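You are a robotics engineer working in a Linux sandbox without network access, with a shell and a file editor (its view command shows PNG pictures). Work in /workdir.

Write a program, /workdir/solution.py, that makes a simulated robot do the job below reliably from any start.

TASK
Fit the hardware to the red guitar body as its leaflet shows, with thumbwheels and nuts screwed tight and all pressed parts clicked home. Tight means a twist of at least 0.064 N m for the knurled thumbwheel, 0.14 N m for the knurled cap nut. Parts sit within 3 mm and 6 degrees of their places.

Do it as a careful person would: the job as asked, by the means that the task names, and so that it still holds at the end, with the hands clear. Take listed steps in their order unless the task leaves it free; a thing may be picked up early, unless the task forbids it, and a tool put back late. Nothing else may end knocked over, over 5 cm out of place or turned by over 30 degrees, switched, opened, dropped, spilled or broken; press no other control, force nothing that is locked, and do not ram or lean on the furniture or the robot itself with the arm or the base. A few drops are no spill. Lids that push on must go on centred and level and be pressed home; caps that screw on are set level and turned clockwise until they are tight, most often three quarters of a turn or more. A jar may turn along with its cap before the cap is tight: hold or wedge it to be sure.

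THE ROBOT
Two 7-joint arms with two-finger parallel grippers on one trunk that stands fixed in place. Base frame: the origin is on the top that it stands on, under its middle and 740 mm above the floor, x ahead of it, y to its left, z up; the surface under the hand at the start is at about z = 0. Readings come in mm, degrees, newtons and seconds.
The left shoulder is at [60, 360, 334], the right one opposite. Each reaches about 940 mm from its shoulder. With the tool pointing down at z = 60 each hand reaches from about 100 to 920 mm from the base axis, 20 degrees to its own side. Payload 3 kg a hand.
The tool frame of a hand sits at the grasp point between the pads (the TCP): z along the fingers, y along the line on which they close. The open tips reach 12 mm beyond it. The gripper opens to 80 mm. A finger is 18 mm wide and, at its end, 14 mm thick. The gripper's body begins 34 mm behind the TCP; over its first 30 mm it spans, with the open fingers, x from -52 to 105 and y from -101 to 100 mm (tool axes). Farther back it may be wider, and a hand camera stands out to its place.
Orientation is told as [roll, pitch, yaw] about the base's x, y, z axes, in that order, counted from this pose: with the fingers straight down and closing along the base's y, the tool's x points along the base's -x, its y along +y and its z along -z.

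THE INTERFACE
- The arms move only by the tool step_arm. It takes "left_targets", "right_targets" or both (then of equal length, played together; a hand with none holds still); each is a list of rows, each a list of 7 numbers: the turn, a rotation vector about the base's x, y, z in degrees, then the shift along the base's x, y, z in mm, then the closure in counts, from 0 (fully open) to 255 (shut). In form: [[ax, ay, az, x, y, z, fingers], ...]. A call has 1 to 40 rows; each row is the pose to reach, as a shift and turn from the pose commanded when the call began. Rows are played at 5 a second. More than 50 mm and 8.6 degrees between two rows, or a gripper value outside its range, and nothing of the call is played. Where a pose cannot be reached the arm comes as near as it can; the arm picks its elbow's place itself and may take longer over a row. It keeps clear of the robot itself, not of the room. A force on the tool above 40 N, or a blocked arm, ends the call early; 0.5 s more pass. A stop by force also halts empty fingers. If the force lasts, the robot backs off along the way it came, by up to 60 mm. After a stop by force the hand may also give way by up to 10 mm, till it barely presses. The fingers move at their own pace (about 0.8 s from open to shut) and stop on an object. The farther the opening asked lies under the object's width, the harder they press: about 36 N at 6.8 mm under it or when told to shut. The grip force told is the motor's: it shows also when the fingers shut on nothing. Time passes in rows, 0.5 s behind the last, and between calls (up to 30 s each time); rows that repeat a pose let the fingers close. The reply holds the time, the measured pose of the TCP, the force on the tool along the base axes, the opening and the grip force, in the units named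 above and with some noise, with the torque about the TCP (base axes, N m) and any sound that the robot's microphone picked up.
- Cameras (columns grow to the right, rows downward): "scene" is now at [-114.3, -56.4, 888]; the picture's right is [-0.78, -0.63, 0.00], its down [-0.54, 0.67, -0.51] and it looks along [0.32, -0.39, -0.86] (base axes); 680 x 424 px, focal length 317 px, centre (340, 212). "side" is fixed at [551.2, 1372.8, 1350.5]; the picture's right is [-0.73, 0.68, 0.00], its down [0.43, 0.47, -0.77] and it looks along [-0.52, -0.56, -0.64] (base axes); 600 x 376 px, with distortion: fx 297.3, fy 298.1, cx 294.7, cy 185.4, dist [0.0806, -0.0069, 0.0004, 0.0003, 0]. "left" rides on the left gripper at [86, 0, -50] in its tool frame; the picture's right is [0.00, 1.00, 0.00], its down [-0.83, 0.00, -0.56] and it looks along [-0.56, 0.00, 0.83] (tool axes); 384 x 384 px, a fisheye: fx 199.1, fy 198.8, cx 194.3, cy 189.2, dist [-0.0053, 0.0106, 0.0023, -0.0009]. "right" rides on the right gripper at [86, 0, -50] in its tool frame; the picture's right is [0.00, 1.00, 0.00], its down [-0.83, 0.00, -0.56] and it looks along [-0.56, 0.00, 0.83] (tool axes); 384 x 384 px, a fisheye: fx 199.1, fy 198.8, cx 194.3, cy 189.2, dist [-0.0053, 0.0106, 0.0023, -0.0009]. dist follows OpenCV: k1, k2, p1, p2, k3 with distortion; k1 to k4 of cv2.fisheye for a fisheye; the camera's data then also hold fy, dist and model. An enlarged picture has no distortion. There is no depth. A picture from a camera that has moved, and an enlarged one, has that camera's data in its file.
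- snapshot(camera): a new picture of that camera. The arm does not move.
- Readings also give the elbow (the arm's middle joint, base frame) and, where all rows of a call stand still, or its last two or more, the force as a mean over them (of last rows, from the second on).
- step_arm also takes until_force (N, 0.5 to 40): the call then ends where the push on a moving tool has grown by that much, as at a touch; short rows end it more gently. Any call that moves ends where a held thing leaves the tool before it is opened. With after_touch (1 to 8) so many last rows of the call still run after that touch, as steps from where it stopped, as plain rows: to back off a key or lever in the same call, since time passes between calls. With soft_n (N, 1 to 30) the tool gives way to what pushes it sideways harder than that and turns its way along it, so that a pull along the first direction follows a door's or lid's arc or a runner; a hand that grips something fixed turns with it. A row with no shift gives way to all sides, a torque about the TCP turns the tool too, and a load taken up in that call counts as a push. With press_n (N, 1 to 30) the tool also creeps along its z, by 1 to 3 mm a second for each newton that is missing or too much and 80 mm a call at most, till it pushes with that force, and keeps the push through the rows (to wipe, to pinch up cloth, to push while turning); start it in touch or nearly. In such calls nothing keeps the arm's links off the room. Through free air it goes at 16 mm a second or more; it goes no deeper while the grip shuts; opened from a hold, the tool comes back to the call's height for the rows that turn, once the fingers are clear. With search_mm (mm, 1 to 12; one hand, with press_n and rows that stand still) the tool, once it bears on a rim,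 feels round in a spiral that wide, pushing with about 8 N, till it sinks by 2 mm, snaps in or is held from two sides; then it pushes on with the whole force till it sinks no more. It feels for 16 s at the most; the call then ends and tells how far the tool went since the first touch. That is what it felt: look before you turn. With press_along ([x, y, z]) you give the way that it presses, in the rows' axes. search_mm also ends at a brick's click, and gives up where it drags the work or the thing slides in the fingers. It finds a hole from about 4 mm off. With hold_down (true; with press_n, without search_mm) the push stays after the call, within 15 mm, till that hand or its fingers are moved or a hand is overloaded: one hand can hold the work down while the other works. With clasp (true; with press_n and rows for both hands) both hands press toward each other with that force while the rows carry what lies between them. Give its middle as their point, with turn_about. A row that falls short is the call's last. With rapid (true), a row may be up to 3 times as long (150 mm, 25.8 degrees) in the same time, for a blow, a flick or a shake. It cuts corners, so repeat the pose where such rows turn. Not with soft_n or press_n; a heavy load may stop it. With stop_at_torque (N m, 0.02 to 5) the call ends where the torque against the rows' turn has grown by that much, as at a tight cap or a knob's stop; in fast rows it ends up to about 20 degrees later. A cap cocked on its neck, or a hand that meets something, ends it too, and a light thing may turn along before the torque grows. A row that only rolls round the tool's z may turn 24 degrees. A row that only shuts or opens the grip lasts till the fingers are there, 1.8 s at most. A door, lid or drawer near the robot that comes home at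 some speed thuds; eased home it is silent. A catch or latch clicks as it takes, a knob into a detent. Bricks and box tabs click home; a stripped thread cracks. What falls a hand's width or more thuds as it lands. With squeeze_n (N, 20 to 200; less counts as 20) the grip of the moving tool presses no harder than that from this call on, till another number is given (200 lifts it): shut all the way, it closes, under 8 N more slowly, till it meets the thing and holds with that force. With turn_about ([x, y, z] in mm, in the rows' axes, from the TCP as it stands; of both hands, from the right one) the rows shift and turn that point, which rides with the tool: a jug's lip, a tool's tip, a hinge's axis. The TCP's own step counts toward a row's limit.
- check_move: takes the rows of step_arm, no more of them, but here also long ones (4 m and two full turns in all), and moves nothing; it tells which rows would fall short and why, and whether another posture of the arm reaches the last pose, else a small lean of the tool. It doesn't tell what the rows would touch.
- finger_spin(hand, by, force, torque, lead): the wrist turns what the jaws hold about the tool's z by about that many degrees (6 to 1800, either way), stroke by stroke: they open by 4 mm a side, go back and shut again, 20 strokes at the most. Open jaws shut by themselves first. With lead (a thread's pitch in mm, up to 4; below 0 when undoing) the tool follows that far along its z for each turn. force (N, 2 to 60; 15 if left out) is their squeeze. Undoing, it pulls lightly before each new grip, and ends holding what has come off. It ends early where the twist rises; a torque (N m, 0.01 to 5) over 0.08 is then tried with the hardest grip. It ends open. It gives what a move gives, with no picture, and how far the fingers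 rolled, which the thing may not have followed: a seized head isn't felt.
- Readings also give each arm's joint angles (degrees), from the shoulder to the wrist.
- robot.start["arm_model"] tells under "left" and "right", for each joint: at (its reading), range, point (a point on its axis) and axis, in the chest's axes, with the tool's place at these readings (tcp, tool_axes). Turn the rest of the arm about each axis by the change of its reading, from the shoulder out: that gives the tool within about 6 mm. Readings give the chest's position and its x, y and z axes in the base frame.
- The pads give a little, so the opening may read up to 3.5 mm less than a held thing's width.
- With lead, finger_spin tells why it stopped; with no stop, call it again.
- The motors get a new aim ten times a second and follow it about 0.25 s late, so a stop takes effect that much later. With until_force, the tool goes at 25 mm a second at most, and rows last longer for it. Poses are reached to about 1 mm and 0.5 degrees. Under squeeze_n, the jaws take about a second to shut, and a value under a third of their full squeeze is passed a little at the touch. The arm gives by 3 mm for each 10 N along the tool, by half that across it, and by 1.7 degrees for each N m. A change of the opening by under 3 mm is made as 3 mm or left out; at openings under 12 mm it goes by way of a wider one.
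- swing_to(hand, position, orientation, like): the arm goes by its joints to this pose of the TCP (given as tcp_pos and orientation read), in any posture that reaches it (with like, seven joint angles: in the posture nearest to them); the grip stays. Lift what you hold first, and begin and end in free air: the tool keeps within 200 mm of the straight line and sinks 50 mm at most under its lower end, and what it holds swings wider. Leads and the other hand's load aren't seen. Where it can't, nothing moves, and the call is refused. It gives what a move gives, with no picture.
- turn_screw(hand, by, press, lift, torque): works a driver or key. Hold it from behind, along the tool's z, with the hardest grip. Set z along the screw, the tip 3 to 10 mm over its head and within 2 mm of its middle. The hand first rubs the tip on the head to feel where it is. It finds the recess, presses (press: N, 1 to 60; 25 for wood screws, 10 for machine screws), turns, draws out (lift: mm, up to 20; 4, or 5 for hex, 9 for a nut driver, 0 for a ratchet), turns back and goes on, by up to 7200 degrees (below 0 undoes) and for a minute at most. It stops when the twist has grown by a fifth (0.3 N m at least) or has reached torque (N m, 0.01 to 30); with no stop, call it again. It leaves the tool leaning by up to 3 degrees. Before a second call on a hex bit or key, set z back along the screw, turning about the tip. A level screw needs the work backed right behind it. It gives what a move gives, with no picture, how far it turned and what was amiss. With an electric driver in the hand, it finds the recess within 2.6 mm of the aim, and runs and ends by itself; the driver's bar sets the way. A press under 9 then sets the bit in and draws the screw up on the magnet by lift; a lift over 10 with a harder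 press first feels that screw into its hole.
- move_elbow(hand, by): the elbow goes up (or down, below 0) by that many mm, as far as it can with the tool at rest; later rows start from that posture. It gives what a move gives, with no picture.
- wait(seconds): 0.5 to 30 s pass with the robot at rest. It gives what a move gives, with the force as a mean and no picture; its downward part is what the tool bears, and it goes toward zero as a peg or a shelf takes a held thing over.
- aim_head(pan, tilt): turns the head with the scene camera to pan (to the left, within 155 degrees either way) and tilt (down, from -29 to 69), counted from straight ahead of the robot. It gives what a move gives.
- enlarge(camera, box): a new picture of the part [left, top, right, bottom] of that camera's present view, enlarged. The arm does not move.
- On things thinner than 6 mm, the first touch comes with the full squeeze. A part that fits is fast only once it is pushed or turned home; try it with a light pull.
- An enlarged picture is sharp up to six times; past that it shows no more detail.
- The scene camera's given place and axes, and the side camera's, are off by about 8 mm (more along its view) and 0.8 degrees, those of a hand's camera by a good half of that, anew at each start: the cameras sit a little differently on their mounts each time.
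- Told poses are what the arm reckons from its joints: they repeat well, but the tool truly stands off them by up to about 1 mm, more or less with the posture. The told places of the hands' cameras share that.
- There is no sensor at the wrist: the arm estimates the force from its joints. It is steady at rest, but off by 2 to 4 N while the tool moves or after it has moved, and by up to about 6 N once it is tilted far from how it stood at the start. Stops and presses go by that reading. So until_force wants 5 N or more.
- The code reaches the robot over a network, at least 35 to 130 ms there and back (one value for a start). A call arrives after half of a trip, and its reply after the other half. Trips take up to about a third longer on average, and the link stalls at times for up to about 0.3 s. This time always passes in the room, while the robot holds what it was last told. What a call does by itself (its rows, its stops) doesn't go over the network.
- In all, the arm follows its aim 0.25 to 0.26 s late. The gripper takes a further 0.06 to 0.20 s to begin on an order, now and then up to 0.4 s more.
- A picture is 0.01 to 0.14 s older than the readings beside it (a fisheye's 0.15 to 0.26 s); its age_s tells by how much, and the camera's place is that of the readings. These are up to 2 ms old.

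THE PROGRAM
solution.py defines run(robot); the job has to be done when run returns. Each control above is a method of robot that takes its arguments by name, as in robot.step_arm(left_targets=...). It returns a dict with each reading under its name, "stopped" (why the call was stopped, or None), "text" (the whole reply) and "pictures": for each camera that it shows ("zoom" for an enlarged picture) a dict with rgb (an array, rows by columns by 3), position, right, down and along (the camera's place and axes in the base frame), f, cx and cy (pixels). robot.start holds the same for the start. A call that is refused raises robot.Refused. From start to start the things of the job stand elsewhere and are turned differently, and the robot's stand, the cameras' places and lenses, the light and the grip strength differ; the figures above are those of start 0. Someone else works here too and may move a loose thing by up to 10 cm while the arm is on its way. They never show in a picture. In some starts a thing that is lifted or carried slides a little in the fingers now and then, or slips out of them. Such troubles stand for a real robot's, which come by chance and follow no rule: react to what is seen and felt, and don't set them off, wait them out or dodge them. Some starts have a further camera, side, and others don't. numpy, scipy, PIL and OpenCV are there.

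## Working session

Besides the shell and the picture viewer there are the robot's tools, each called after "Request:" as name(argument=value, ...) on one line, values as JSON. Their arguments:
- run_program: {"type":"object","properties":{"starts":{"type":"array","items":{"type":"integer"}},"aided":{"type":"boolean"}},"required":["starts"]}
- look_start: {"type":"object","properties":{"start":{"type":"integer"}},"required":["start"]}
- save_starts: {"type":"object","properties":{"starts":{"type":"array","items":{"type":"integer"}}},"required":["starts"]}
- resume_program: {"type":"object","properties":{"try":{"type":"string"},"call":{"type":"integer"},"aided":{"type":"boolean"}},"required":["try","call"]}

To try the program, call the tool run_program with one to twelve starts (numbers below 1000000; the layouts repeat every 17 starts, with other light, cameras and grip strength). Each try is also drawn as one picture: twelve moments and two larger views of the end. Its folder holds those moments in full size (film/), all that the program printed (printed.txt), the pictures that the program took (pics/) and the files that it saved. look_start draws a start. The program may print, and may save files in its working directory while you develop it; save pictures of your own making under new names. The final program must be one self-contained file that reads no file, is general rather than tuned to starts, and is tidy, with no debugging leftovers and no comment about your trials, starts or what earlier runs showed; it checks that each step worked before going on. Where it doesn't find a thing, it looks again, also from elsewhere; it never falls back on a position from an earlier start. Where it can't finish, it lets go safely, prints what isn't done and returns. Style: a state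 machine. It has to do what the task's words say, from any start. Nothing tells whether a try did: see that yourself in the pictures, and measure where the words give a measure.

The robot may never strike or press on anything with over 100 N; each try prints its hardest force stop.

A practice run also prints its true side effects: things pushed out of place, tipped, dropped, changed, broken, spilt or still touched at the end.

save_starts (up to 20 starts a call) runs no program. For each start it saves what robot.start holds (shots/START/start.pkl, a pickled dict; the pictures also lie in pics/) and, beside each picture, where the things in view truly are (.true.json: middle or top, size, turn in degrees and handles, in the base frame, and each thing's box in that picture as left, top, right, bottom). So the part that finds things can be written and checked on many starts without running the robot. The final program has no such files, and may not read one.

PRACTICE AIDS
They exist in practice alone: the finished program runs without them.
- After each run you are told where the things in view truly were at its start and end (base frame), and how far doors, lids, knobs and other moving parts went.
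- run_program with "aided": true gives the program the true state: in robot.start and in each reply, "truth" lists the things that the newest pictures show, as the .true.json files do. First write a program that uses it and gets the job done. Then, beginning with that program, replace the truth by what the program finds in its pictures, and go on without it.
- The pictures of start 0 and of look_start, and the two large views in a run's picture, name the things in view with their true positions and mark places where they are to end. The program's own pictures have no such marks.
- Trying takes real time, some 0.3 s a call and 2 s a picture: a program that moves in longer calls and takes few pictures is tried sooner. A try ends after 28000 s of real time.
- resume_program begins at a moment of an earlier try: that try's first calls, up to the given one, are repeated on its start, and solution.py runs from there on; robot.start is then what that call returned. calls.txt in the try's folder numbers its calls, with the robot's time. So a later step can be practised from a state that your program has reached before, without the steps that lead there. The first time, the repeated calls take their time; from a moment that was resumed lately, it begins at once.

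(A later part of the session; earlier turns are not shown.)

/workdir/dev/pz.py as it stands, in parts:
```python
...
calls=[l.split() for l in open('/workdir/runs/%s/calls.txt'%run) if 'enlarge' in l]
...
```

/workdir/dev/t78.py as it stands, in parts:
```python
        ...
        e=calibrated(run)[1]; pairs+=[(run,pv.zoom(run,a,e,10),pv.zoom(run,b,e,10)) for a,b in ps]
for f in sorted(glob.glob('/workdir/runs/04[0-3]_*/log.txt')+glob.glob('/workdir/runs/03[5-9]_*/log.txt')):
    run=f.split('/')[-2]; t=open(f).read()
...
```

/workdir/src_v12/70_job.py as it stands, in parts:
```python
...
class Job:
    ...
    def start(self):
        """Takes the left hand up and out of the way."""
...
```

View /workdir/pics/end45.png

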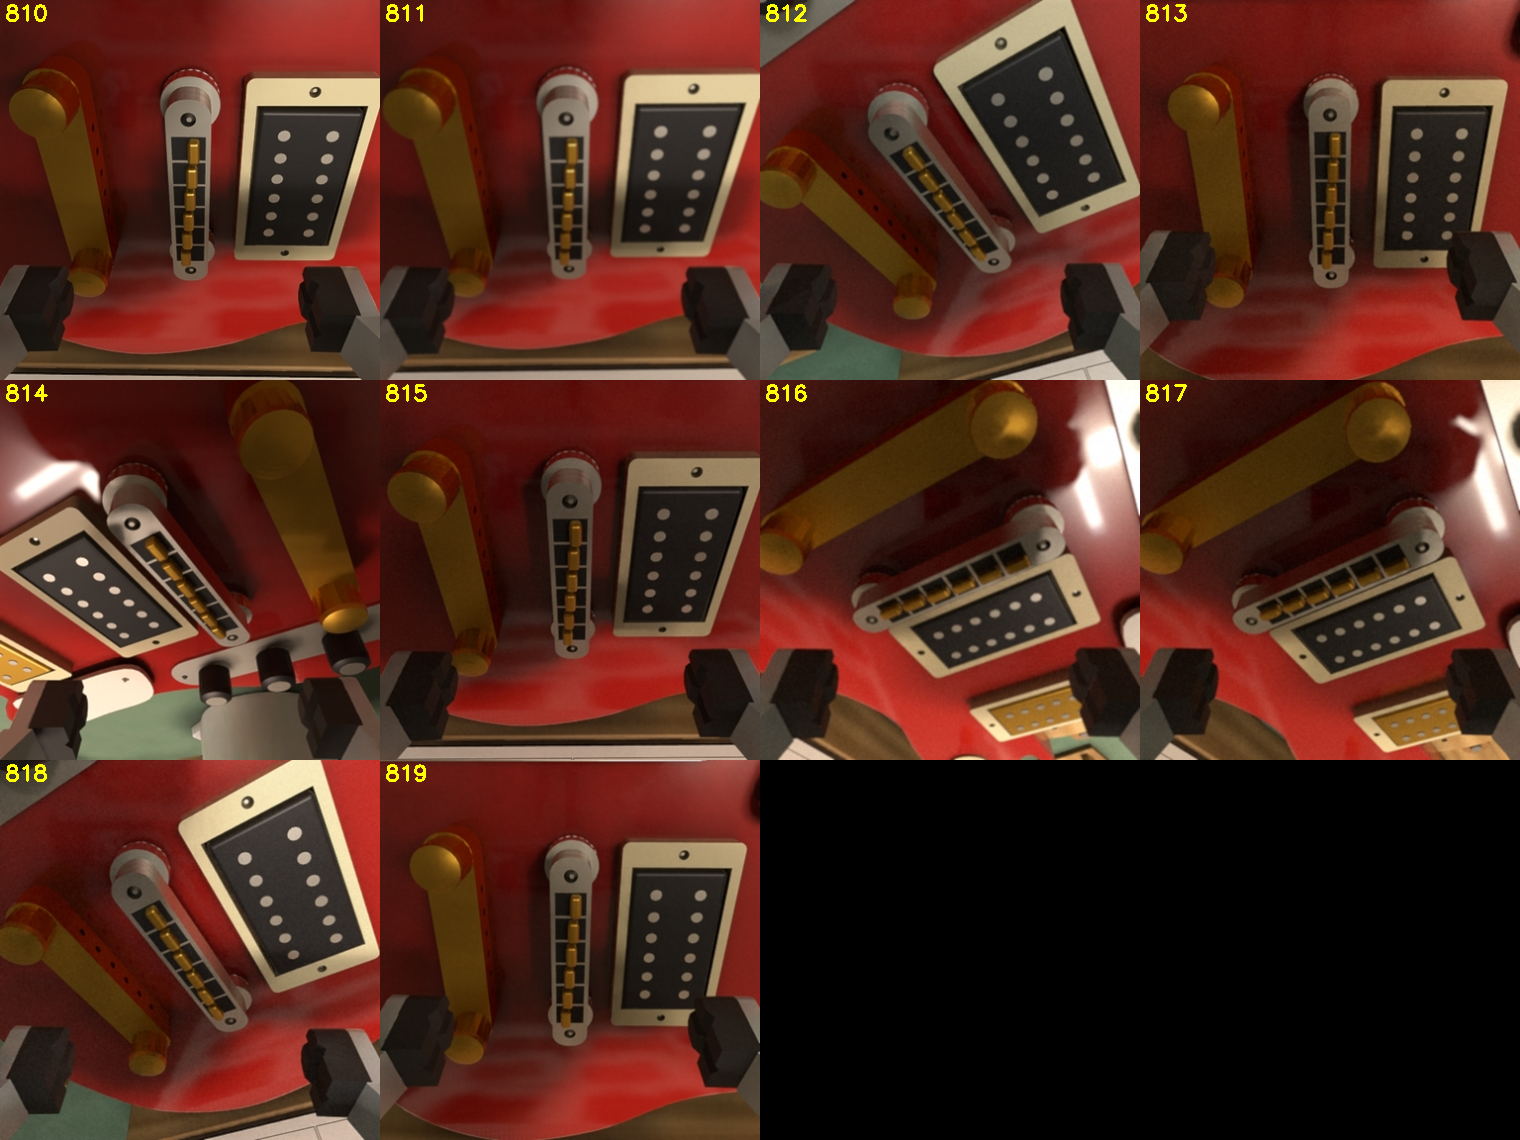

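```bash
cd /workdir; cat dev/pz.py; head -3 runs/045_start810/calls.txt; awk '{print $4}' runs/045_start810/calls.txt | sort | uniq -c; python3 - <<'E'
import itertools
L=[l.split() for l in open('/workdir/runs/045_start810/calls.txt') if l[0].isdigit()]
s={'swing_to':'S','step_arm':'m','wait':'w','enlarge':'E','finger_spin':'F'}
out=''
for k,l in enumerate(L[:900]):
    if k%50==0: out+='\n%4s %6s '%(l[0],l[1])
    out+=s.get(l[3],'?')
print(out)
E
```

```text
# montage of a pure run's zoom pictures: RUN first last [step] [size]
import sys,glob,json,cv2,numpy as np
run,a,b=sys.argv[1],int(sys.argv[2]),int(sys.argv[3]); step=int(sys.argv[4]) if len(sys.argv)>4 else 1; size=int(sys.argv[5]) if len(sys.argv)>5 else 160
fs=sorted(glob.glob('/workdir/runs/%s/pics/*_zoom.png'%run),key=lambda f:int(f.split('/')[-1].split('_')[0]))
calls=[l.split() for l in open('/workdir/runs/%s/calls.txt'%run) if 'enlarge' in l]
ims=[]
for f,c in zip(fs,calls):
    if a<=int(c[0])<=b:
        p=json.load(open(f[:-4]+'.json')); im=cv2.resize(cv2.imread(f),(size,size),interpolation=cv2.INTER_AREA)
        cv2.putText(im,'%s %ss'%(c[0],c[1].split('.')[0]),(2,10),0,.36,(0,255,255),1); cv2.putText(im,'%d,%d,%d'%tuple(p['position']),(2,size-4),0,.36,(0,255,255),1); ims.append(im)
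ims=ims[::step]; w=1600//size; ims+=[np.zeros_like(ims[0])]*(-len(ims)%w)
cv2.imwrite('/workdir/pics/g1.png',np.vstack([np.hstack(ims[k:k+w]) for k in range(0,len(ims),w)])); print(len(fs),len(calls),len(ims))
1 2.4 s step_arm
2 4.9 s swing_to
3 7.3 s swing_to
    399 enlarge
     79 finger_spin
    859 step_arm
    723 swing_to
    866 wait

   1    2.4 mSSSwSwESwESSwESSwESwESwESSwESwEmSwESwESwESwESwESw
  51   67.2 ESwESwESwESwESwESwESwESSwESwESwESwESwESwESSSSwESSw
 101  131.4 ESSwESwESSwESwESwEmSwESSwSSSwESwESSwESSwESwESwESwE
 151  220.6 SSSSwmwEmwEmmSSSSSwmSSwEmSSwESwESwESSwEmSwESSwSSSS
 201  293.4 SwmwEmwEmwmwmwmwEmSSSSSwEmmmwmmmSSSwESSwmSSwESwEmS
 251  381.8 wESwESSwESwESSSwmwEmwEmwmwmwEmSSSSSwEmmmwmmSSSwmwE
 301  487.9 mwEmwmwmwEmSwmmSSSwEmSwESwESSwESwESSwmwEmwEmwmwmwE
 351  554.8 mSwEmmmwmmSSwmwEmwEmwmwmwmmwmwEmSSwEESSwmwmwmwmmwm
 401  661.3 mmSwEESSSSwmwmwmwmmwmmmSwEESwEmmmwmmmSwEmSwEmSwESw
 451  740.8 ESwESwESSwSSSSSwmwEmwEmwmwmwmmwmwEmSSSSSSSmmSSmSSm
 501  819.4 SSmmmmmmmmmmSmmSSSmmmSSmmmmmSSSSmSSmSSmmmmSSSmmwES
 551  891.0 SmwEmmmwmmSSSSSSSwmSSwESwESSwESSwEmSSSSSwESSSSSwmm
 601  968.5 SSSSwESwEmSSwESSSSSSSSwESSSSSSSwESSwESSSSSSSSSwmwE
 651 1040.2 mwEmwmwmwmmwmwEmSSSSSSSSSwEmmmwmmmSSSSSSSSSSSSwESS
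 701 1108.8 SSSSSwSSSSSSSSwmwEmwEmwmwmwmmwmwEmSSSSwEmmmwmmmSSw
 751 1170.3 ESSSwmSSwESwEmSSwESSwESSwESSwESSwmwEmwEmwmwmwEmSSS
 801 1248.5 SwEmmmwmmmSSSSSwESwESSSSwESSwEmSSwESSwmwEmwEmwmwmw
 851 1316.8 EmSwEmmmwmmmSSSSwESwmwEmwEmwmwmwmwEmSwEmmmwmmmSwES
```

```bash
cd /workdir; sed -n 478,580p runs/045_start810/calls.txt | cut -c1-150 | awk '{printf "%s | ", $0; if (NR%4==0) print ""}'; python3 dev/pz.py 045_start810 440 700 1 200
```

```text
478 782.0 s wait | 479 782.8 s step_arm | 480 784.6 s step_arm | 481 785.7 s wait | 
482 786.9 s step_arm | 483 788.1 s wait | 484 788.2 s enlarge | 485 790.5 s step_arm | 
486 792.4 s swing_to | 487 793.7 s swing_to | 488 795.3 s swing_to | 489 797.3 s swing_to | 
490 799.3 s swing_to | 491 800.6 s swing_to | 492 802.0 s swing_to | 493 804.1 s step_arm | 
494 806.2 s step_arm | 495 807.7 s swing_to | 496 808.9 s swing_to | 497 811.1 s step_arm | 
498 813.1 s swing_to | 499 814.2 s swing_to | 500 816.0 s step_arm | 501 819.4 s swing_to | 
502 821.5 s swing_to | 503 823.4 s step_arm | 504 825.2 s step_arm | 505 826.4 s step_arm | 
506 827.5 s step_arm | 507 828.9 s step_arm | 508 829.9 s step_arm | 509 831.0 s step_arm | 
510 832.7 s step_arm | 511 833.9 s step_arm | 512 835.0 s step_arm | 513 836.7 s swing_to | 
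514 838.3 s step_arm | 515 839.6 s step_arm | 516 841.0 s swing_to | 517 842.6 s swing_to | 
518 845.4 s swing_to | 519 846.9 s step_arm | 520 848.1 s step_arm | 521 849.2 s step_arm | 
522 850.4 s swing_to | 523 851.5 s swing_to | 524 853.0 s step_arm | 525 854.2 s step_arm | 
526 855.3 s step_arm | 527 856.3 s step_arm | 528 857.2 s step_arm | 529 858.3 s swing_to | 
530 859.4 s swing_to | 531 860.4 s swing_to | 532 861.5 s swing_to | 533 863.4 s step_arm | 
534 864.8 s swing_to | 535 866.3 s swing_to | 536 868.6 s step_arm | 537 870.8 s swing_to | 
538 872.1 s swing_to | 539 874.1 s step_arm | 540 875.0 s step_arm | 541 875.8 s step_arm | 
542 877.5 s step_arm | 543 879.2 s swing_to | 544 880.5 s swing_to | 545 881.7 s swing_to | 
546 884.2 s step_arm | 547 885.8 s step_arm | 548 886.9 s wait | 549 887.0 s enlarge | 
550 889.7 s swing_to | 551 891.0 s swing_to | 552 892.3 s step_arm | 553 893.4 s wait | 
554 893.5 s enlarge | 555 895.6 s step_arm | 556 897.4 s step_arm | 557 899.6 s step_arm | 
558 900.7 s wait | 559 901.7 s step_arm | 560 903.7 s step_arm | 561 905.8 s swing_to | 
562 907.8 s swing_to | 563 909.7 s swing_to | 564 910.8 s swing_to | 565 912.0 s swing_to | 
566 913.5 s swing_to | 567 915.4 s swing_to | 568 916.5 s wait | 569 918.0 s step_arm | 
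570 919.9 s swing_to | 571 921.8 s swing_to | 572 923.0 s wait | 573 923.1 s enlarge | 
574 924.9 s swing_to | 575 926.0 s wait | 576 926.2 s enlarge | 577 928.8 s swing_to | 
578 932.8 s swing_to | 579 933.9 s wait | 580 934.0 s enlarge | 399 399 32
```

View /workdir/pics/g1.png

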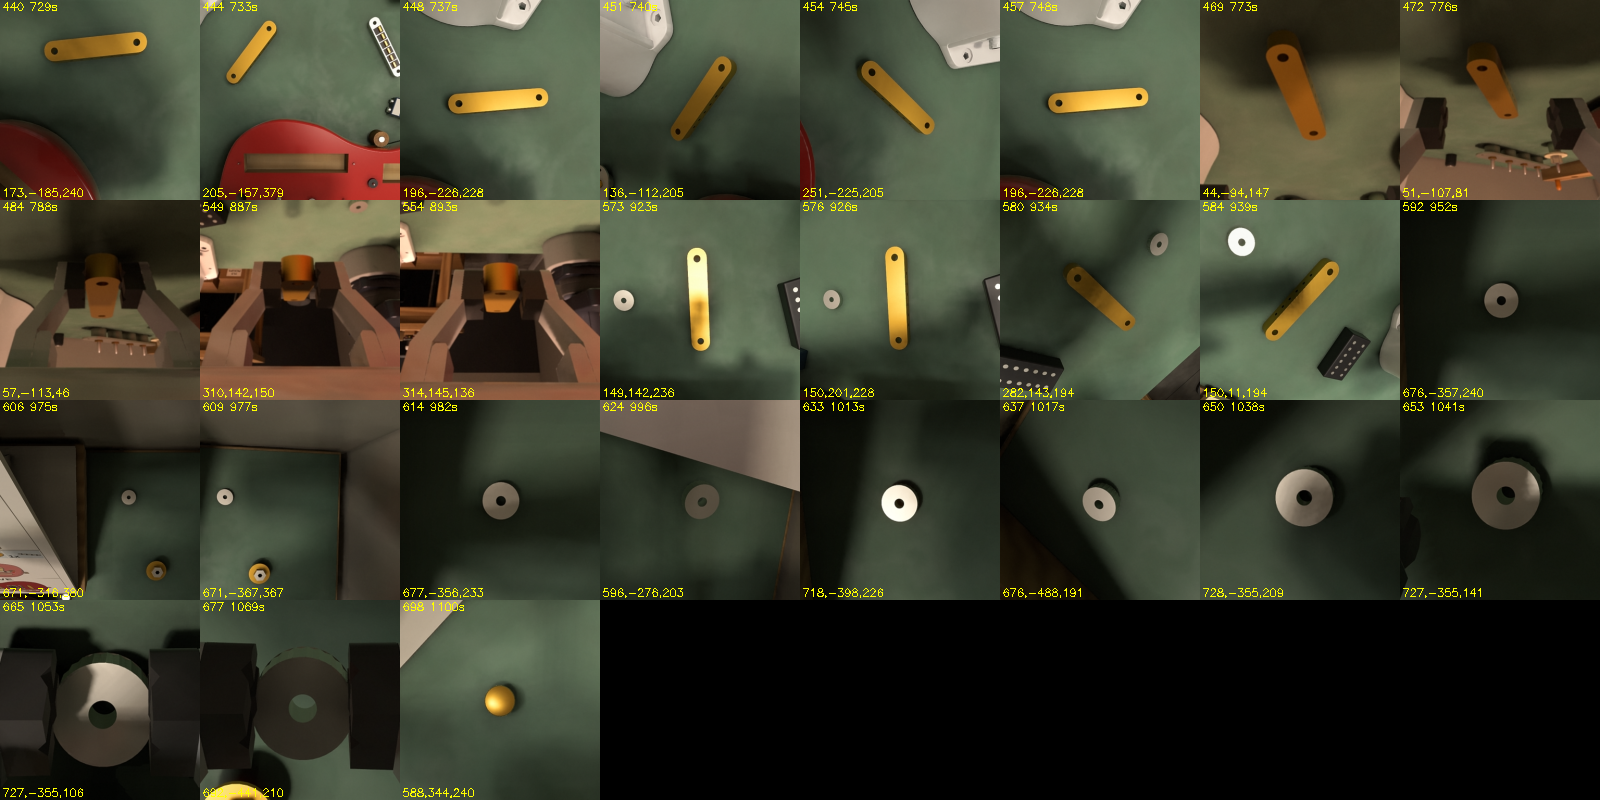

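```bash
cd /workdir; for f in runs/04[123]_*/log.txt; do awk -v F=$f '/^  \[/{st=$0} /passed its limit|blocked/{print F, substr(st,1,70), "::", substr($0,1,150)}' $f; done | sed 's/runs\///; s/\/log.txt//' | cut -c1-250 | head -70; cat dev/harness.py | head -90
```

```text
041_start516   [958 1522s cpu365] SET_DOWN  :: SET_DOWN (control panel): the swing was stopped: stopped (right hand): the arm was blocked (hand on something outside); the commanded pose is now the 
041_start516   [960 1525s cpu366] SET_DOWN  :: SET_DOWN (control panel): the swing was stopped: stopped (right hand): the arm was blocked (hand on something outside); the commanded pose is now the 
# runs the job with logging
import sys,traceback,time,os,re,pickle,resource
peak=[0]
sys.path.insert(0,'/workdir/dev')
os.environ.setdefault('OMP_NUM_THREADS','1')
import sol
from sol import *
from tap import Tap
from pfit import draw
cv2.setNumThreads(1)
np.set_printoptions(suppress=True,linewidth=200,precision=2)
N=int(re.search(r'start(\d+)',os.getcwd()).group(1)) if 'start' in os.getcwd() else -1
def vec(T): return np.r_[T[:3,3],Rotation.from_matrix(T[:3,:3]).as_rotvec(degrees=True)]
class Stop(BaseException): pass
def main(robot,stop_at=None,keep=False,prepare=None,seats=99,limit=9000,skips=0,drops=None,only=None,then=False,roll=False,misplace=None,zone=((-230,120),(-330,330))):
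    so=sys.stdout; sys.stdout=open('log.txt','w',buffering=1); t0=time.time(); tap=Tap(robot,keep); job=Job(tap); cur=['']; skipped=[]
    fit0=sol.fit_shape
    def fit(views,shape,start,frame,spread,*a):
        T=fit0(views,shape,start,frame,spread,*a)
        if cur[0] not in('SURVEY','SEEK','SIGHT','INSPECT'):
            who=sys._getframe(1).f_code.co_name; v=views[-1]
            print('      #%d %s d'%(tap.n,who),vec(inverse(frame)@T@inverse(start)@frame),'%.2f'%agreement(v,shape,T))
            cv2.imwrite('o%04d_%s.jpg'%(tap.n,who),draw(v,shape,T))
        return T
    sol.fit_shape=fit
    look0=sol.Arm.look
    def look(self,*a):
        v=look0(self,*a); v.n=tap.n; return v
    sol.Arm.look=look
    leads0=sol.Overview.leads
    def leads(self,view,lost):
        out=list(leads0(self,view,lost)); print('     leads #%d/%d'%(self.view.n,view.n),' '.join('%s%.2f'%(l.pose[:3,3].round(),l.score) for l in out))
        pickle.dump(dict(a=self.view.n,b=view.n,point=self.point,half=self.half,parts=self.parts),open('l%04d.pkl'%view.n,'wb'))
        return out
    sol.Overview.leads=leads
    stroke0=job.stroke
    def stroke(part,g,above):
        if job.stuck: print('  [%d %.0fs cpu%.0f] STROKE %s%s c%d tilt%d'%(tap.n,tap.last['clock'],time.process_time(),part.pose[:2,3].round(),(part.pose[:3,:3]@g.push)[:2].round(),g.cost,180-lean(g.tool)))
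        stroke0(part,g,above)
    job.stroke=stroke
    test=dict(part=None,due=False); rng=np.random.default_rng(N)
    def truth(kind):
        key=kind.name.split()[-1] if 'pickup' not in kind.name.split()[-1] else kind.name
        t=tap.truth or []; t=t['things'] if isinstance(t,dict) else t
        return ' '.join('%s y%s t%s'%([round(v) for v in x['centre']],x['yaw'],x['tilt']) for x in t if key in x['name'] and (key!='switch' or 'cap' not in x['name']) and (kind.name!='switch cap' or 'nut' not in x['name']))
    def drop():
        arm=job.arm; test['due']=False
        for _ in range(200):
            p=carry(job.room.guitar,np.array([rng.uniform(*zone[0]),rng.uniform(*zone[1]),0]))
            on=job.room.is_free(ground_grid(p[:2],2,2,0),50).all()
            if job.room.from_feet(p)<60 or job.room.distance(p+60*UP)<40: continue
            T=pose(p[0],p[1],0,yaw=rng.uniform(0,360),pitch=rng.choice([-1,1])*rng.uniform(10,55))@FINGERS_DOWN
            if roll:
                if Relief(job.room,p,job.part).distance(p*(1,1,0)+UP,floor=False)<75: continue
                T=pose(p[0],p[1],0,yaw=rng.uniform(0,360),roll=rng.choice([-1,1])*rng.uniform(65,85))@FINGERS_DOWN
            T[2,3]=arm.hover(T)+2
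            q,c=arm.plan(T)
            if c<150 and arm.journey(q): break
        if roll: arm.move(raised(arm.tool,-45),pace=15,until_force=10)
        print('DROP %s at %s guitar=%s tilt%d'%(job.part.kind.name,arm.tool[:3,3].round(),on,180-lean(arm.tool)))
        job.chores=[]; arm.set_gap(80); arm.call('wait',seconds=1.0); tap.f.write('   text: %s\n'%arm.reply['text'][-100:].replace('\n',' / '))
        raise Setback('it has slipped out of the fingers')
    if misplace:
        insert0=job.insert
        def insert():
            off=misplace.pop(job.seat.kind,None)
            if off is None: return insert0()
            arm,seat=job.arm,job.seat; print('MISPLACE',vec(off))
            arm.ease(raised(job.seated_tool(),seat.entry+12),within=0.6); job.follow_slide(); job.see_guitar()
            true=job.place; job.place=true@off; T=job.seated_tool(); job.place=true
            arm.ease(raised(T,seat.entry+3),pace=10); arm.snapped=False; arm.move(raised(T,seat.entry-1),pace=1.5,until_force=9)
            return State.RELEASE
        job.insert=insert
    def next_test():
        while drops:
            kind=drops.pop(0)
            opts=[(Approach(job.arms,job.room,p,job.random).to_fit().cost,k,p) for k,p in enumerate(job.room.loose) if p.kind is kind]
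            if opts and min(opts)[0]<350:
                p=min(opts)[2]; p.tries=0; job.chores=[p]; job.strikes=0; test.update(part=p,due=True); print('TEST',kind.name); return
            print('TEST skipped',kind.name)
        if not then: raise Stop
        test['over']=True; print('TEST over')
    for st in State:
        if st.name=='DONE': continue
        def wrap(st=st,f=getattr(job,st.name.lower())):
            cur[0]=tap.tag=st.name
            if drops is not None and not test.get('over') and st.name=='FINISH': print('GIVEN UP'); job.chores=[]; job.strikes=0; job.arm.rise(); return State.CHOOSE
            if drops is not None and not test.get('over') and st.name=='CHOOSE' and not [c for c in job.chores if c.tries<=10] and sum(s.done for s in job.seats)>=(0 if then else seats):
                if tap.last['clock']>limit-120: raise Stop
                next_test()
```

```bash
cd /workdir; cat src/30_room.py; sed -n 588,612p runs/045_start810/calls.txt | tr '\n' '|'
```

```text
# ---------------------------------------------------------------------------------- the room

class Room:
    """The workstation round the guitar: its walls, its two leaflets and all that lies on the bench."""

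    BENCH_EDGE, WALL_AHEAD, WALL_RIGHT = -435, 369, -454   # in the guitar's frame
    LEAFLETS = ((165.5, -189, 233, 56.5, 345), (79, 499, 1050, 0, 320))   # front, from y, to y, foot, top

    def __init__(self):
        self.guitar = None
        self.parts = []
        self.clutter = []
        self.arm_feet = []
        self.decoys = []         # sightings that turned out to be something else
        self.tried = []          # where a part lay, and the tool pose that was tried on it there

    @property
    def loose(self):
        return [part for part in self.parts if not part.fitted]

    @property
    def guitar_outline(self):
        return carry(self.guitar, at_height(GUITAR_OUTLINE, 0))

    def distance(self, points, graze=0.0):
        """Distance from the walls, the leaflets on their stands and the robot's camera mast.

        The leaflets' card needs less of a margin than the rest, by `graze`.
        """
        d = np.hypot(points[..., 0] + 15, points[..., 1]) - 65
        if self.guitar is None:
            return d
        x, y, z = np.moveaxis(carry(inverse(self.guitar), points) + (0, 0, GUITAR_TOP), -1, 0)
        d = np.minimum(d, np.minimum(self.WALL_AHEAD - x, y - self.WALL_RIGHT))
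        for front, first, last, foot, top in self.LEAFLETS:
            before, beside = (front - x) * 0.866 + (z - foot) * 0.5, np.maximum(first - y, y - last)
            sheet = np.maximum(np.maximum(before, np.maximum(foot - z, z - top)), beside + np.clip(-before - 12, 0, 60))
            stand = np.maximum(np.maximum(front - x - 0.5, beside - 9.5), 3 * (z - foot))
            d = np.minimum(d, np.minimum(sheet + graze, stand))
        return d

    def from_feet(self, points):
        """Distance from the space round the arms' feet that the robot keeps its hands out of."""
        x, y = (points[..., axis, None] - np.array(self.arm_feet)[:, axis] for axis in (0, 1))
        return np.maximum(np.hypot(x, y) - 104.5, x - 100.5).min(-1)

    def trespass(self, tool):
        """By how much the hand's body reaches into that space."""
        return max(0, -self.from_feet(carry(tool, hand_skin()[1])).min())

    def is_free(self, grid, floor, foot_radius=75):
        """Which cells of a plan lie where a part can stand at that height: on the guitar's top, or off it."""
        outline = self.guitar_outline[:, 1::-1] - grid[0, 0, 1::-1]
        cell = grid[1, 0, 0] - grid[0, 0, 0]
        guitar = cv2.fillPoly(np.zeros(grid.shape[:2], np.uint8), [np.round(outline / cell).astype(np.int32)], 1)
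        local = carry(inverse(self.guitar), grid)
        free = (guitar == (floor > OFF_THE_BENCH)) & (self.distance(grid) > 0) & (local[..., 0] > self.BENCH_EDGE)
        for x, y in self.arm_feet:
            free &= np.hypot(grid[..., 0] - x, grid[..., 1] - y) > foot_radius
        for peg in GUITAR_FIXTURES.blocks[-4:]:
            free &= peg.distance(local) > 3
        return free

    def solids(self, without=None):
        """The upper outlines of all that is known on the bench, in the order in which they cover one another."""
        outlines = []
        for outline in self.clutter:
            bears = without and without.pose[2, 3] > 3 and encloses(outline, without.pose)
            outlines.append(np.minimum(outline, (np.inf, np.inf, without.pose[2, 3])) if bears else outline)
        for shape, T in [(GUITAR_FIXTURES, self.guitar)] + [(p.kind.shape, p.pose) for p in self.parts if p is not without]:
            outlines += [carry(T, at_height(rim, block.top)) for block, rim, _ in shape.outlines]
        outlines.sort(key=lambda outline: outline[:, 2].max())
        lower = sum(outline[:, 2].max() < GUITAR_TOP for outline in outlines)
        cavities = [carry(self.guitar, at_height(cavity.outline()[0], floor)) for cavity, floor in CAVITY_FLOORS]
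        return outlines[:lower] + [self.guitar_outline] + cavities + outlines[lower:]


class Relief:
    """The heights round a place on the bench, and how far a hand keeps from them."""

    SIZE = 660

    def __init__(self, room, centre, without=None, cell=0.6):
        self.room, self.cell, self.corner = room, cell, centre[:2] - self.SIZE * cell / 2
        heights = np.zeros((self.SIZE, self.SIZE), np.float32)
        for solid in room.solids(without):
            cv2.fillPoly(heights, [np.round((solid[:, 1::-1] - self.corner[::-1]) / self.cell).astype(np.int32)],
                         np.ceil(2 * solid[:, 2].max() - 0.1) / 2)
        self.levels = []
        for level in np.unique(heights[heights > 0]):
            solid = (heights >= level).astype(np.uint8)
            outside, inside = (cv2.distanceTransform(mask, cv2.DIST_L2, 5) for mask in (1 - solid, solid))
            self.levels.append((level, ((outside - inside) * self.cell).ravel()))

    def distance(self, points, floor=True):
        """Room to the side; room above counts threefold, since heights are known better."""
        cells = np.clip(np.round((points[..., :2] - self.corner) / self.cell).astype(int), 0, self.SIZE - 1)
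        cells = cells[..., 0] * self.SIZE + cells[..., 1]
        d = np.minimum(self.room.distance(points, graze=4), 8 * points[..., 2] - 3 if floor else np.inf)
        d = np.minimum(d, self.room.from_feet(points) + 20)
        for level, sideways in self.levels:
            d = np.minimum(d, np.maximum(sideways[cells], 3 * (points[..., 2] - level)))
        return d

    def finger_clearance(self, tools, gaps):
        """How far the fingers keep from everything, for each of a stack of tool poses and their openings."""
        finger = hand_skin()[0] + np.multiply.outer(gaps, (0, 0.5, 0))[..., None, :]
        return np.minimum(*(self.distance(carry(tools, finger * (1, side, 1))).min(1) for side in (1, -1)))

    def clearance(self, tools, gaps, part=None, load=()):
        """The same for the whole hand and its load. Of a part that it is to take, only the fingers may come near."""
        body = carry(tools, hand_skin()[1])
        free = np.minimum(self.distance(body), 4 * self.room.from_feet(body))
        if part:
            free = np.minimum(free, part.kind.distance(carry(inverse(part.pose), body)))
        if len(load):
            free = np.c_[free, self.distance(carry(tools, load)) - 1]
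        return np.minimum(free.min(1), self.finger_clearance(tools, gaps))
588 949.7 s swing_to|589 950.7 s swing_to|590 951.7 s swing_to|591 952.8 s wait|592 952.9 s enlarge|593 957.4 s swing_to|594 958.5 s swing_to|595 960.1 s swing_to|596 961.5 s swing_to|597 964.8 s swing_to|598 965.9 s wait|599 966.7 s step_arm|600 967.5 s step_arm|601 968.5 s swing_to|602 969.5 s swing_to|603 970.7 s swing_to|604 973.8 s swing_to|605 974.9 s wait|606 975.0 s enlarge|607 976.5 s swing_to|608 977.6 s wait|609 977.7 s enlarge|610 978.5 s step_arm|611 979.8 s swing_to|612 981.0 s swing_to|
```

```bash
cd /workdir; cat dev/tap.py | head -40; ls runs/042_start616 | grep -v jpg | grep -v pkl; grep -h "its limit" runs/04[123]_*/tap.txt 2>/dev/null | cut -c1-260 | head -60
```

```text
# wraps the robot: logs calls, keeps every picture with the truth beside it
import pickle,time,re,numpy as np
def short(v):
    if isinstance(v,list) and v and isinstance(v[0],list): return '%dx%s'%(len(v),np.round(v[-1],1).tolist())
    return str(np.round(v,1).tolist()) if isinstance(v,(list,float)) else str(v)
class Tap:
    def __init__(s,robot,keep=True):
        s.r=robot; s.start=robot.start; s.Refused=robot.Refused; s.log=[]; s.tag=''; s.last=robot.start; s.f=open('tap.txt','w',buffering=1); s.n=0; s.keep=keep; s.truth=None
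    def __getattr__(s,name):
        f=getattr(s.r,name)
        def call(**k):
            a=' '.join('%s=%s'%(x.replace('_targets',''),short(y)) for x,y in k.items() if x not in('position','orientation','hand'))
            side=k.get('hand') or k.get('camera') or ('left' if 'left_targets' in k else 'right')
            try: r=f(**k)
            except s.r.Refused as e: s.f.write('   REFUSED %s %s: %s\n'%(name,a,e)); raise
            s.n+=1
            if name=='enlarge': s.truth=r.get('truth')
            if 'clock' in r and 'right_tcp_pos' in r:
                s.last=r; txt=' / '.join(l for l in r['text'].split('\n') if not re.match(r'(left|right)[_ ]|chest|clock|head pan|stops so far',l))
                s.f.write('%d %.0fs %s %s -> %s F%s gap%s q%s %s\n'%(s.n,r['clock'],name,a,r[side+'_tcp_pos'],r[side+'_ft_force'],r[side+'_finger_gap'],np.round(r[side+'_joint angles']).astype(int).tolist(),re.sub(r'; the commanded.*| \((right|left) hand\)','',txt)[:240]))
            else: s.f.write('%d %s %s %s\n'%(s.n,name,a,r['text'][:300].replace('\n',' / ') if name=='check_move' else ''))
            if name in('enlarge','snapshot') and s.keep:
                s.log.append(dict(tag=s.tag,side=k['camera'],pic=list(r['pictures'].values())[0],truth=r.get('truth'),st={a:b for a,b in s.last.items() if a not in('pictures','arm_model','truth')}))
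            return r
        return call
    def save(s,**extra): pickle.dump(dict(log=s.log,**extra),open('D.pkl','wb'))
calls.txt
film
film.png
log.txt
pics
printed.txt
solution.py
tap.txt
381 566s step_arm right=7x[0.0, 0.0, 0.0, 12.6, 6.3, -0.0, 255.0] press_n=5 press_along=[0, 0, -1] -> [467.9, -405.9, 33.1] F[-0.2, -1.1, 0.3] gap9.9 q[93, -50, -118, 148, -106, 38, 48] stopped in row 7: the force on the tool passed its limit at 40 N (the read
649 1006s step_arm right=5x[0, 0, 0, 0, 0, 0, 255] press_n=8 search_mm=4 -> [329.5, -537.2, 63.6] F[1.3, -0.6, -0.8] gap18.4 q[-31, 5, -2, 169, 2, 6, -35] the right tool went since the first touch: [1.5, -1.4, -22.8] / stopped in row 5: the force on the tool p
506 796s step_arm right=1x[0, 0, 0, 0, 0, 0, 182] -> [379.8, -587.7, 62.4] F[0.9, -0.8, 0.1] gap26.4 q[-32, 11, -3, 156, 2, 12, -37] stopped in row 1: the force on the tool passed its limit at 40 N (the readings are from after the stop)
1620 2856s step_arm right=8x[0, 0, 0, 0, 0, 0, 115] press_n=30 press_along=[0, 0, -1] -> [266.3, -368.7, 73.9] F[1.1, 0.2, 8.2] gap43.7 q[52, 13, -67, 163, -138, -15, -55] stopped in row 3: the force on the tool passed its limit at 45 N (the readings are from 
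552 811s step_arm right=1x[0, 0, 0, 0, 0, 0, 255] -> [392.6, -66.7, 21.1] F[0.5, 0.6, -0.5] gap0.0 q[-13, 37, 46, 138, -66, 33, -184] stopped in row 1: the force on the tool passed its limit at 40 N (the readings are from after the stop)
2607 4283s step_arm right=8x[0, 0, 0, 0, 0, 0, 19] press_n=14 press_along=[0, 0, -1] -> [379.7, -297.2, 69.6] F[0.6, -0.1, 0.8] gap74.0 q[5, 3, 5, 168, -2, 8, 102] heard: snap / stopped in row 3: the force on the tool passed its limit at 40 N (the readings are
1676 2777s step_arm right=8x[0, 0, 0, 0, 0, 0, 19] press_n=14 press_along=[0, 0, -1] -> [381.1, -397.4, 69.7] F[-0.5, -0.4, 1.1] gap73.9 q[-11, 3, 4, 169, -2, 8, 85] heard: snap / stopped in row 3: the force on the tool passed its limit at 40 N (the readings a
1605 2746s step_arm right=1x[0, 0, 0, 0, 0, 0, 215] -> [380.6, -287.7, 70.9] F[0.9, 2.0, -0.5] gap12.9 q[15, 3, -2, 168, 1, 9, -168] stopped in row 1: the force on the tool passed its limit at 40 N (the readings are from after the stop)
221 262s step_arm right=9x[0.1, 0.1, 0.2, 0.2, 0.1, -12.7, 115.0] until_force=9 -> [315.2, -67.3, 75.6] F[-1.4, 0.5, 0.0] gap43.8 q[-11, 16, 51, 155, -38, 19, -104] stopped in row 4: the force on the tool passed its limit at 40 N (the readings are from after t
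266 316s step_arm right=8x[0, 0, 0, 0, 0, 0, 115] press_n=14 press_along=[0, 0, -1] -> [314.9, -67.4, 75.5] F[-0.5, 0.4, -1.1] gap43.8 q[-9, 15, 49, 156, -37, 18, -105] stopped in row 2: the force on the tool passed its limit at 40 N (the readings are from aft
369 456s step_arm right=5x[0, 0, 0, 0, 0, 0, 115] press_n=8 search_mm=4 press_along=[0, 0, -1] -> [306.0, -66.0, 76.8] F[-1.2, -2.3, 4.0] gap43.8 q[14, 11, 33, 153, 8, 27, 39] the right tool went since the first touch: [-2.9, 0.9, -0.1] / stopped in row 5: the
407 512s step_arm right=5x[0, 0, 0, 0, 0, 0, 115] press_n=8 search_mm=4 press_along=[0, 0, -1] -> [311.0, -64.9, 77.2] F[-1.2, 1.4, 1.1] gap44.1 q[24, 10, 23, 152, 11, 27, 37] the right tool went since the first touch: [2.2, 3.4, 0.1] / stopped in row 5: the f
434 564s step_arm right=5x[0, 0, 0, 0, 0, 0, 19] press_n=8 search_mm=4 press_along=[0, 0, -1] -> [380.7, -307.2, 69.8] F[-0.4, 0.4, -2.8] gap73.9 q[8, 3, 1, 168, 0, 8, -81] the right tool went since the first touch: [-1.2, 1.5, -7.9] / heard: snap / stopped in
```

```bash
cd /workdir; cp solution.py dev/final_v12.py; cat > solution.py <<'E'
import pickle
def run(robot):
    s={k:v for k,v in robot.start.items()}
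    print(s['text'][:1500])
    pickle.dump(s,open('state.pkl','wb'))
    for c in ('scene','right'):
        try: robot.snapshot(camera=c)
        except Exception as e: print(e)
E
```

```text
(no output)
```

Request:
resume_program(try="045_start810", call=597)

```text
start 810: the simulator could not run this start; take another
```

```bash
cd /workdir; cp dev/final_v12.py solution.py; cmp solution.py dev/sol.py; ls -d runs/046*; ls runs/046*/pics | tail -5
```

```text
runs/046_start810ls: cannot access 'runs/046*/pics': No such file or directory
```

```bash
cd /workdir; cmp solution.py runs/045_start810/solution.py && cmp solution.py dev/sol.py && echo "solution.py = the version of run 045"; wc -l solution.py; ls -la runs/046_start810; ls runs | tail -3; ps aux --sort=-%mem | head -5 | cut -c1-160; free -m; df -h /workdir | tail -1
```

```text
solution.py = the version of run 045
2773 solution.py
total 16
drwxr-xr-x   3 agent agent 4096 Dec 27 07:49 .
drwxr-xr-x 199 agent agent 4096 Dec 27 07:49 ..
drwxr-xr-x   2 agent agent 4096 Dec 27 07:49 .link
-rw-r--r--   1 agent agent    0 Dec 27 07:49 printed.txt
-rw-r--r--   1 agent agent  253 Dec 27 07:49 solution.py
045_start818
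045_start819
046_start810
USER       PID %CPU %MEM    VSZ   RSS TTY      STAT START   TIME COMMAND
root         1  0.5  0.4  69308 16996 ?        S<Ll Dec26   6:52 /process_api --firecracker-init --addr 0.0.0.0:2024 --max-ws-buffer-size 32768 --block-local-co
agent    13151  0.0  0.1   7112  4228 ?        R    08:31   0:00 ps aux --sort=-%mem
agent      445  0.0  0.0   6264  3764 ?        Ss   Dec26   0:01 bash /dev/fd/3
               total        used        free      shared  buff/cache   available
Mem:            3984         362        3644          13         203        3621
Swap:              0           0           0
/dev/vda        252G  9.3G   72G  12% /
```

```bash
cd /workdir; python3 - <<'E'
L=[l.split() for l in open('/workdir/runs/045_start811/calls.txt') if l[0].isdigit()]
F=[int(l[0]) for l in L if l[3]=='finger_spin']; a,b=F[31],F[32]; print(a,b)
s={'swing_to':'S','step_arm':'m','wait':'w','enlarge':'E','finger_spin':'F'}
print(''.join(s.get(l[3],'?') if l[3]!='enlarge' else 'E(%s)'%l[0] for l in L[a:b+1]))
import os; os.system('python3 dev/pz.py 045_start811 %d %d 1 260'%(a+60,b+5))
E
```

```text
282 282 24
827 1012
mmwE(831)E(832)mSSwE(837)SwE(840)SSwmwE(846)mwE(849)mwmwmwmwmwE(860)mSSwmwE(867)E(868)mwmwmwmmwmmmwE(882)E(883)mSSwE(888)SwE(891)SSwmwE(897)mwE(900)mwmwmwE(907)mSwmwE(913)E(914)mwmwmwmmmmmmSwmwE(931)E(932)mwmmmmSwE(941)mmmwmmmSSwE(952)SSwE(956)SSSSSSwE(964)SSwE(968)SwmwE(973)mwE(976)mwmwmwmmwmwE(988)mSwmwmwmwmwE(1000)E(1001)mwmwmwmwmwFw
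```

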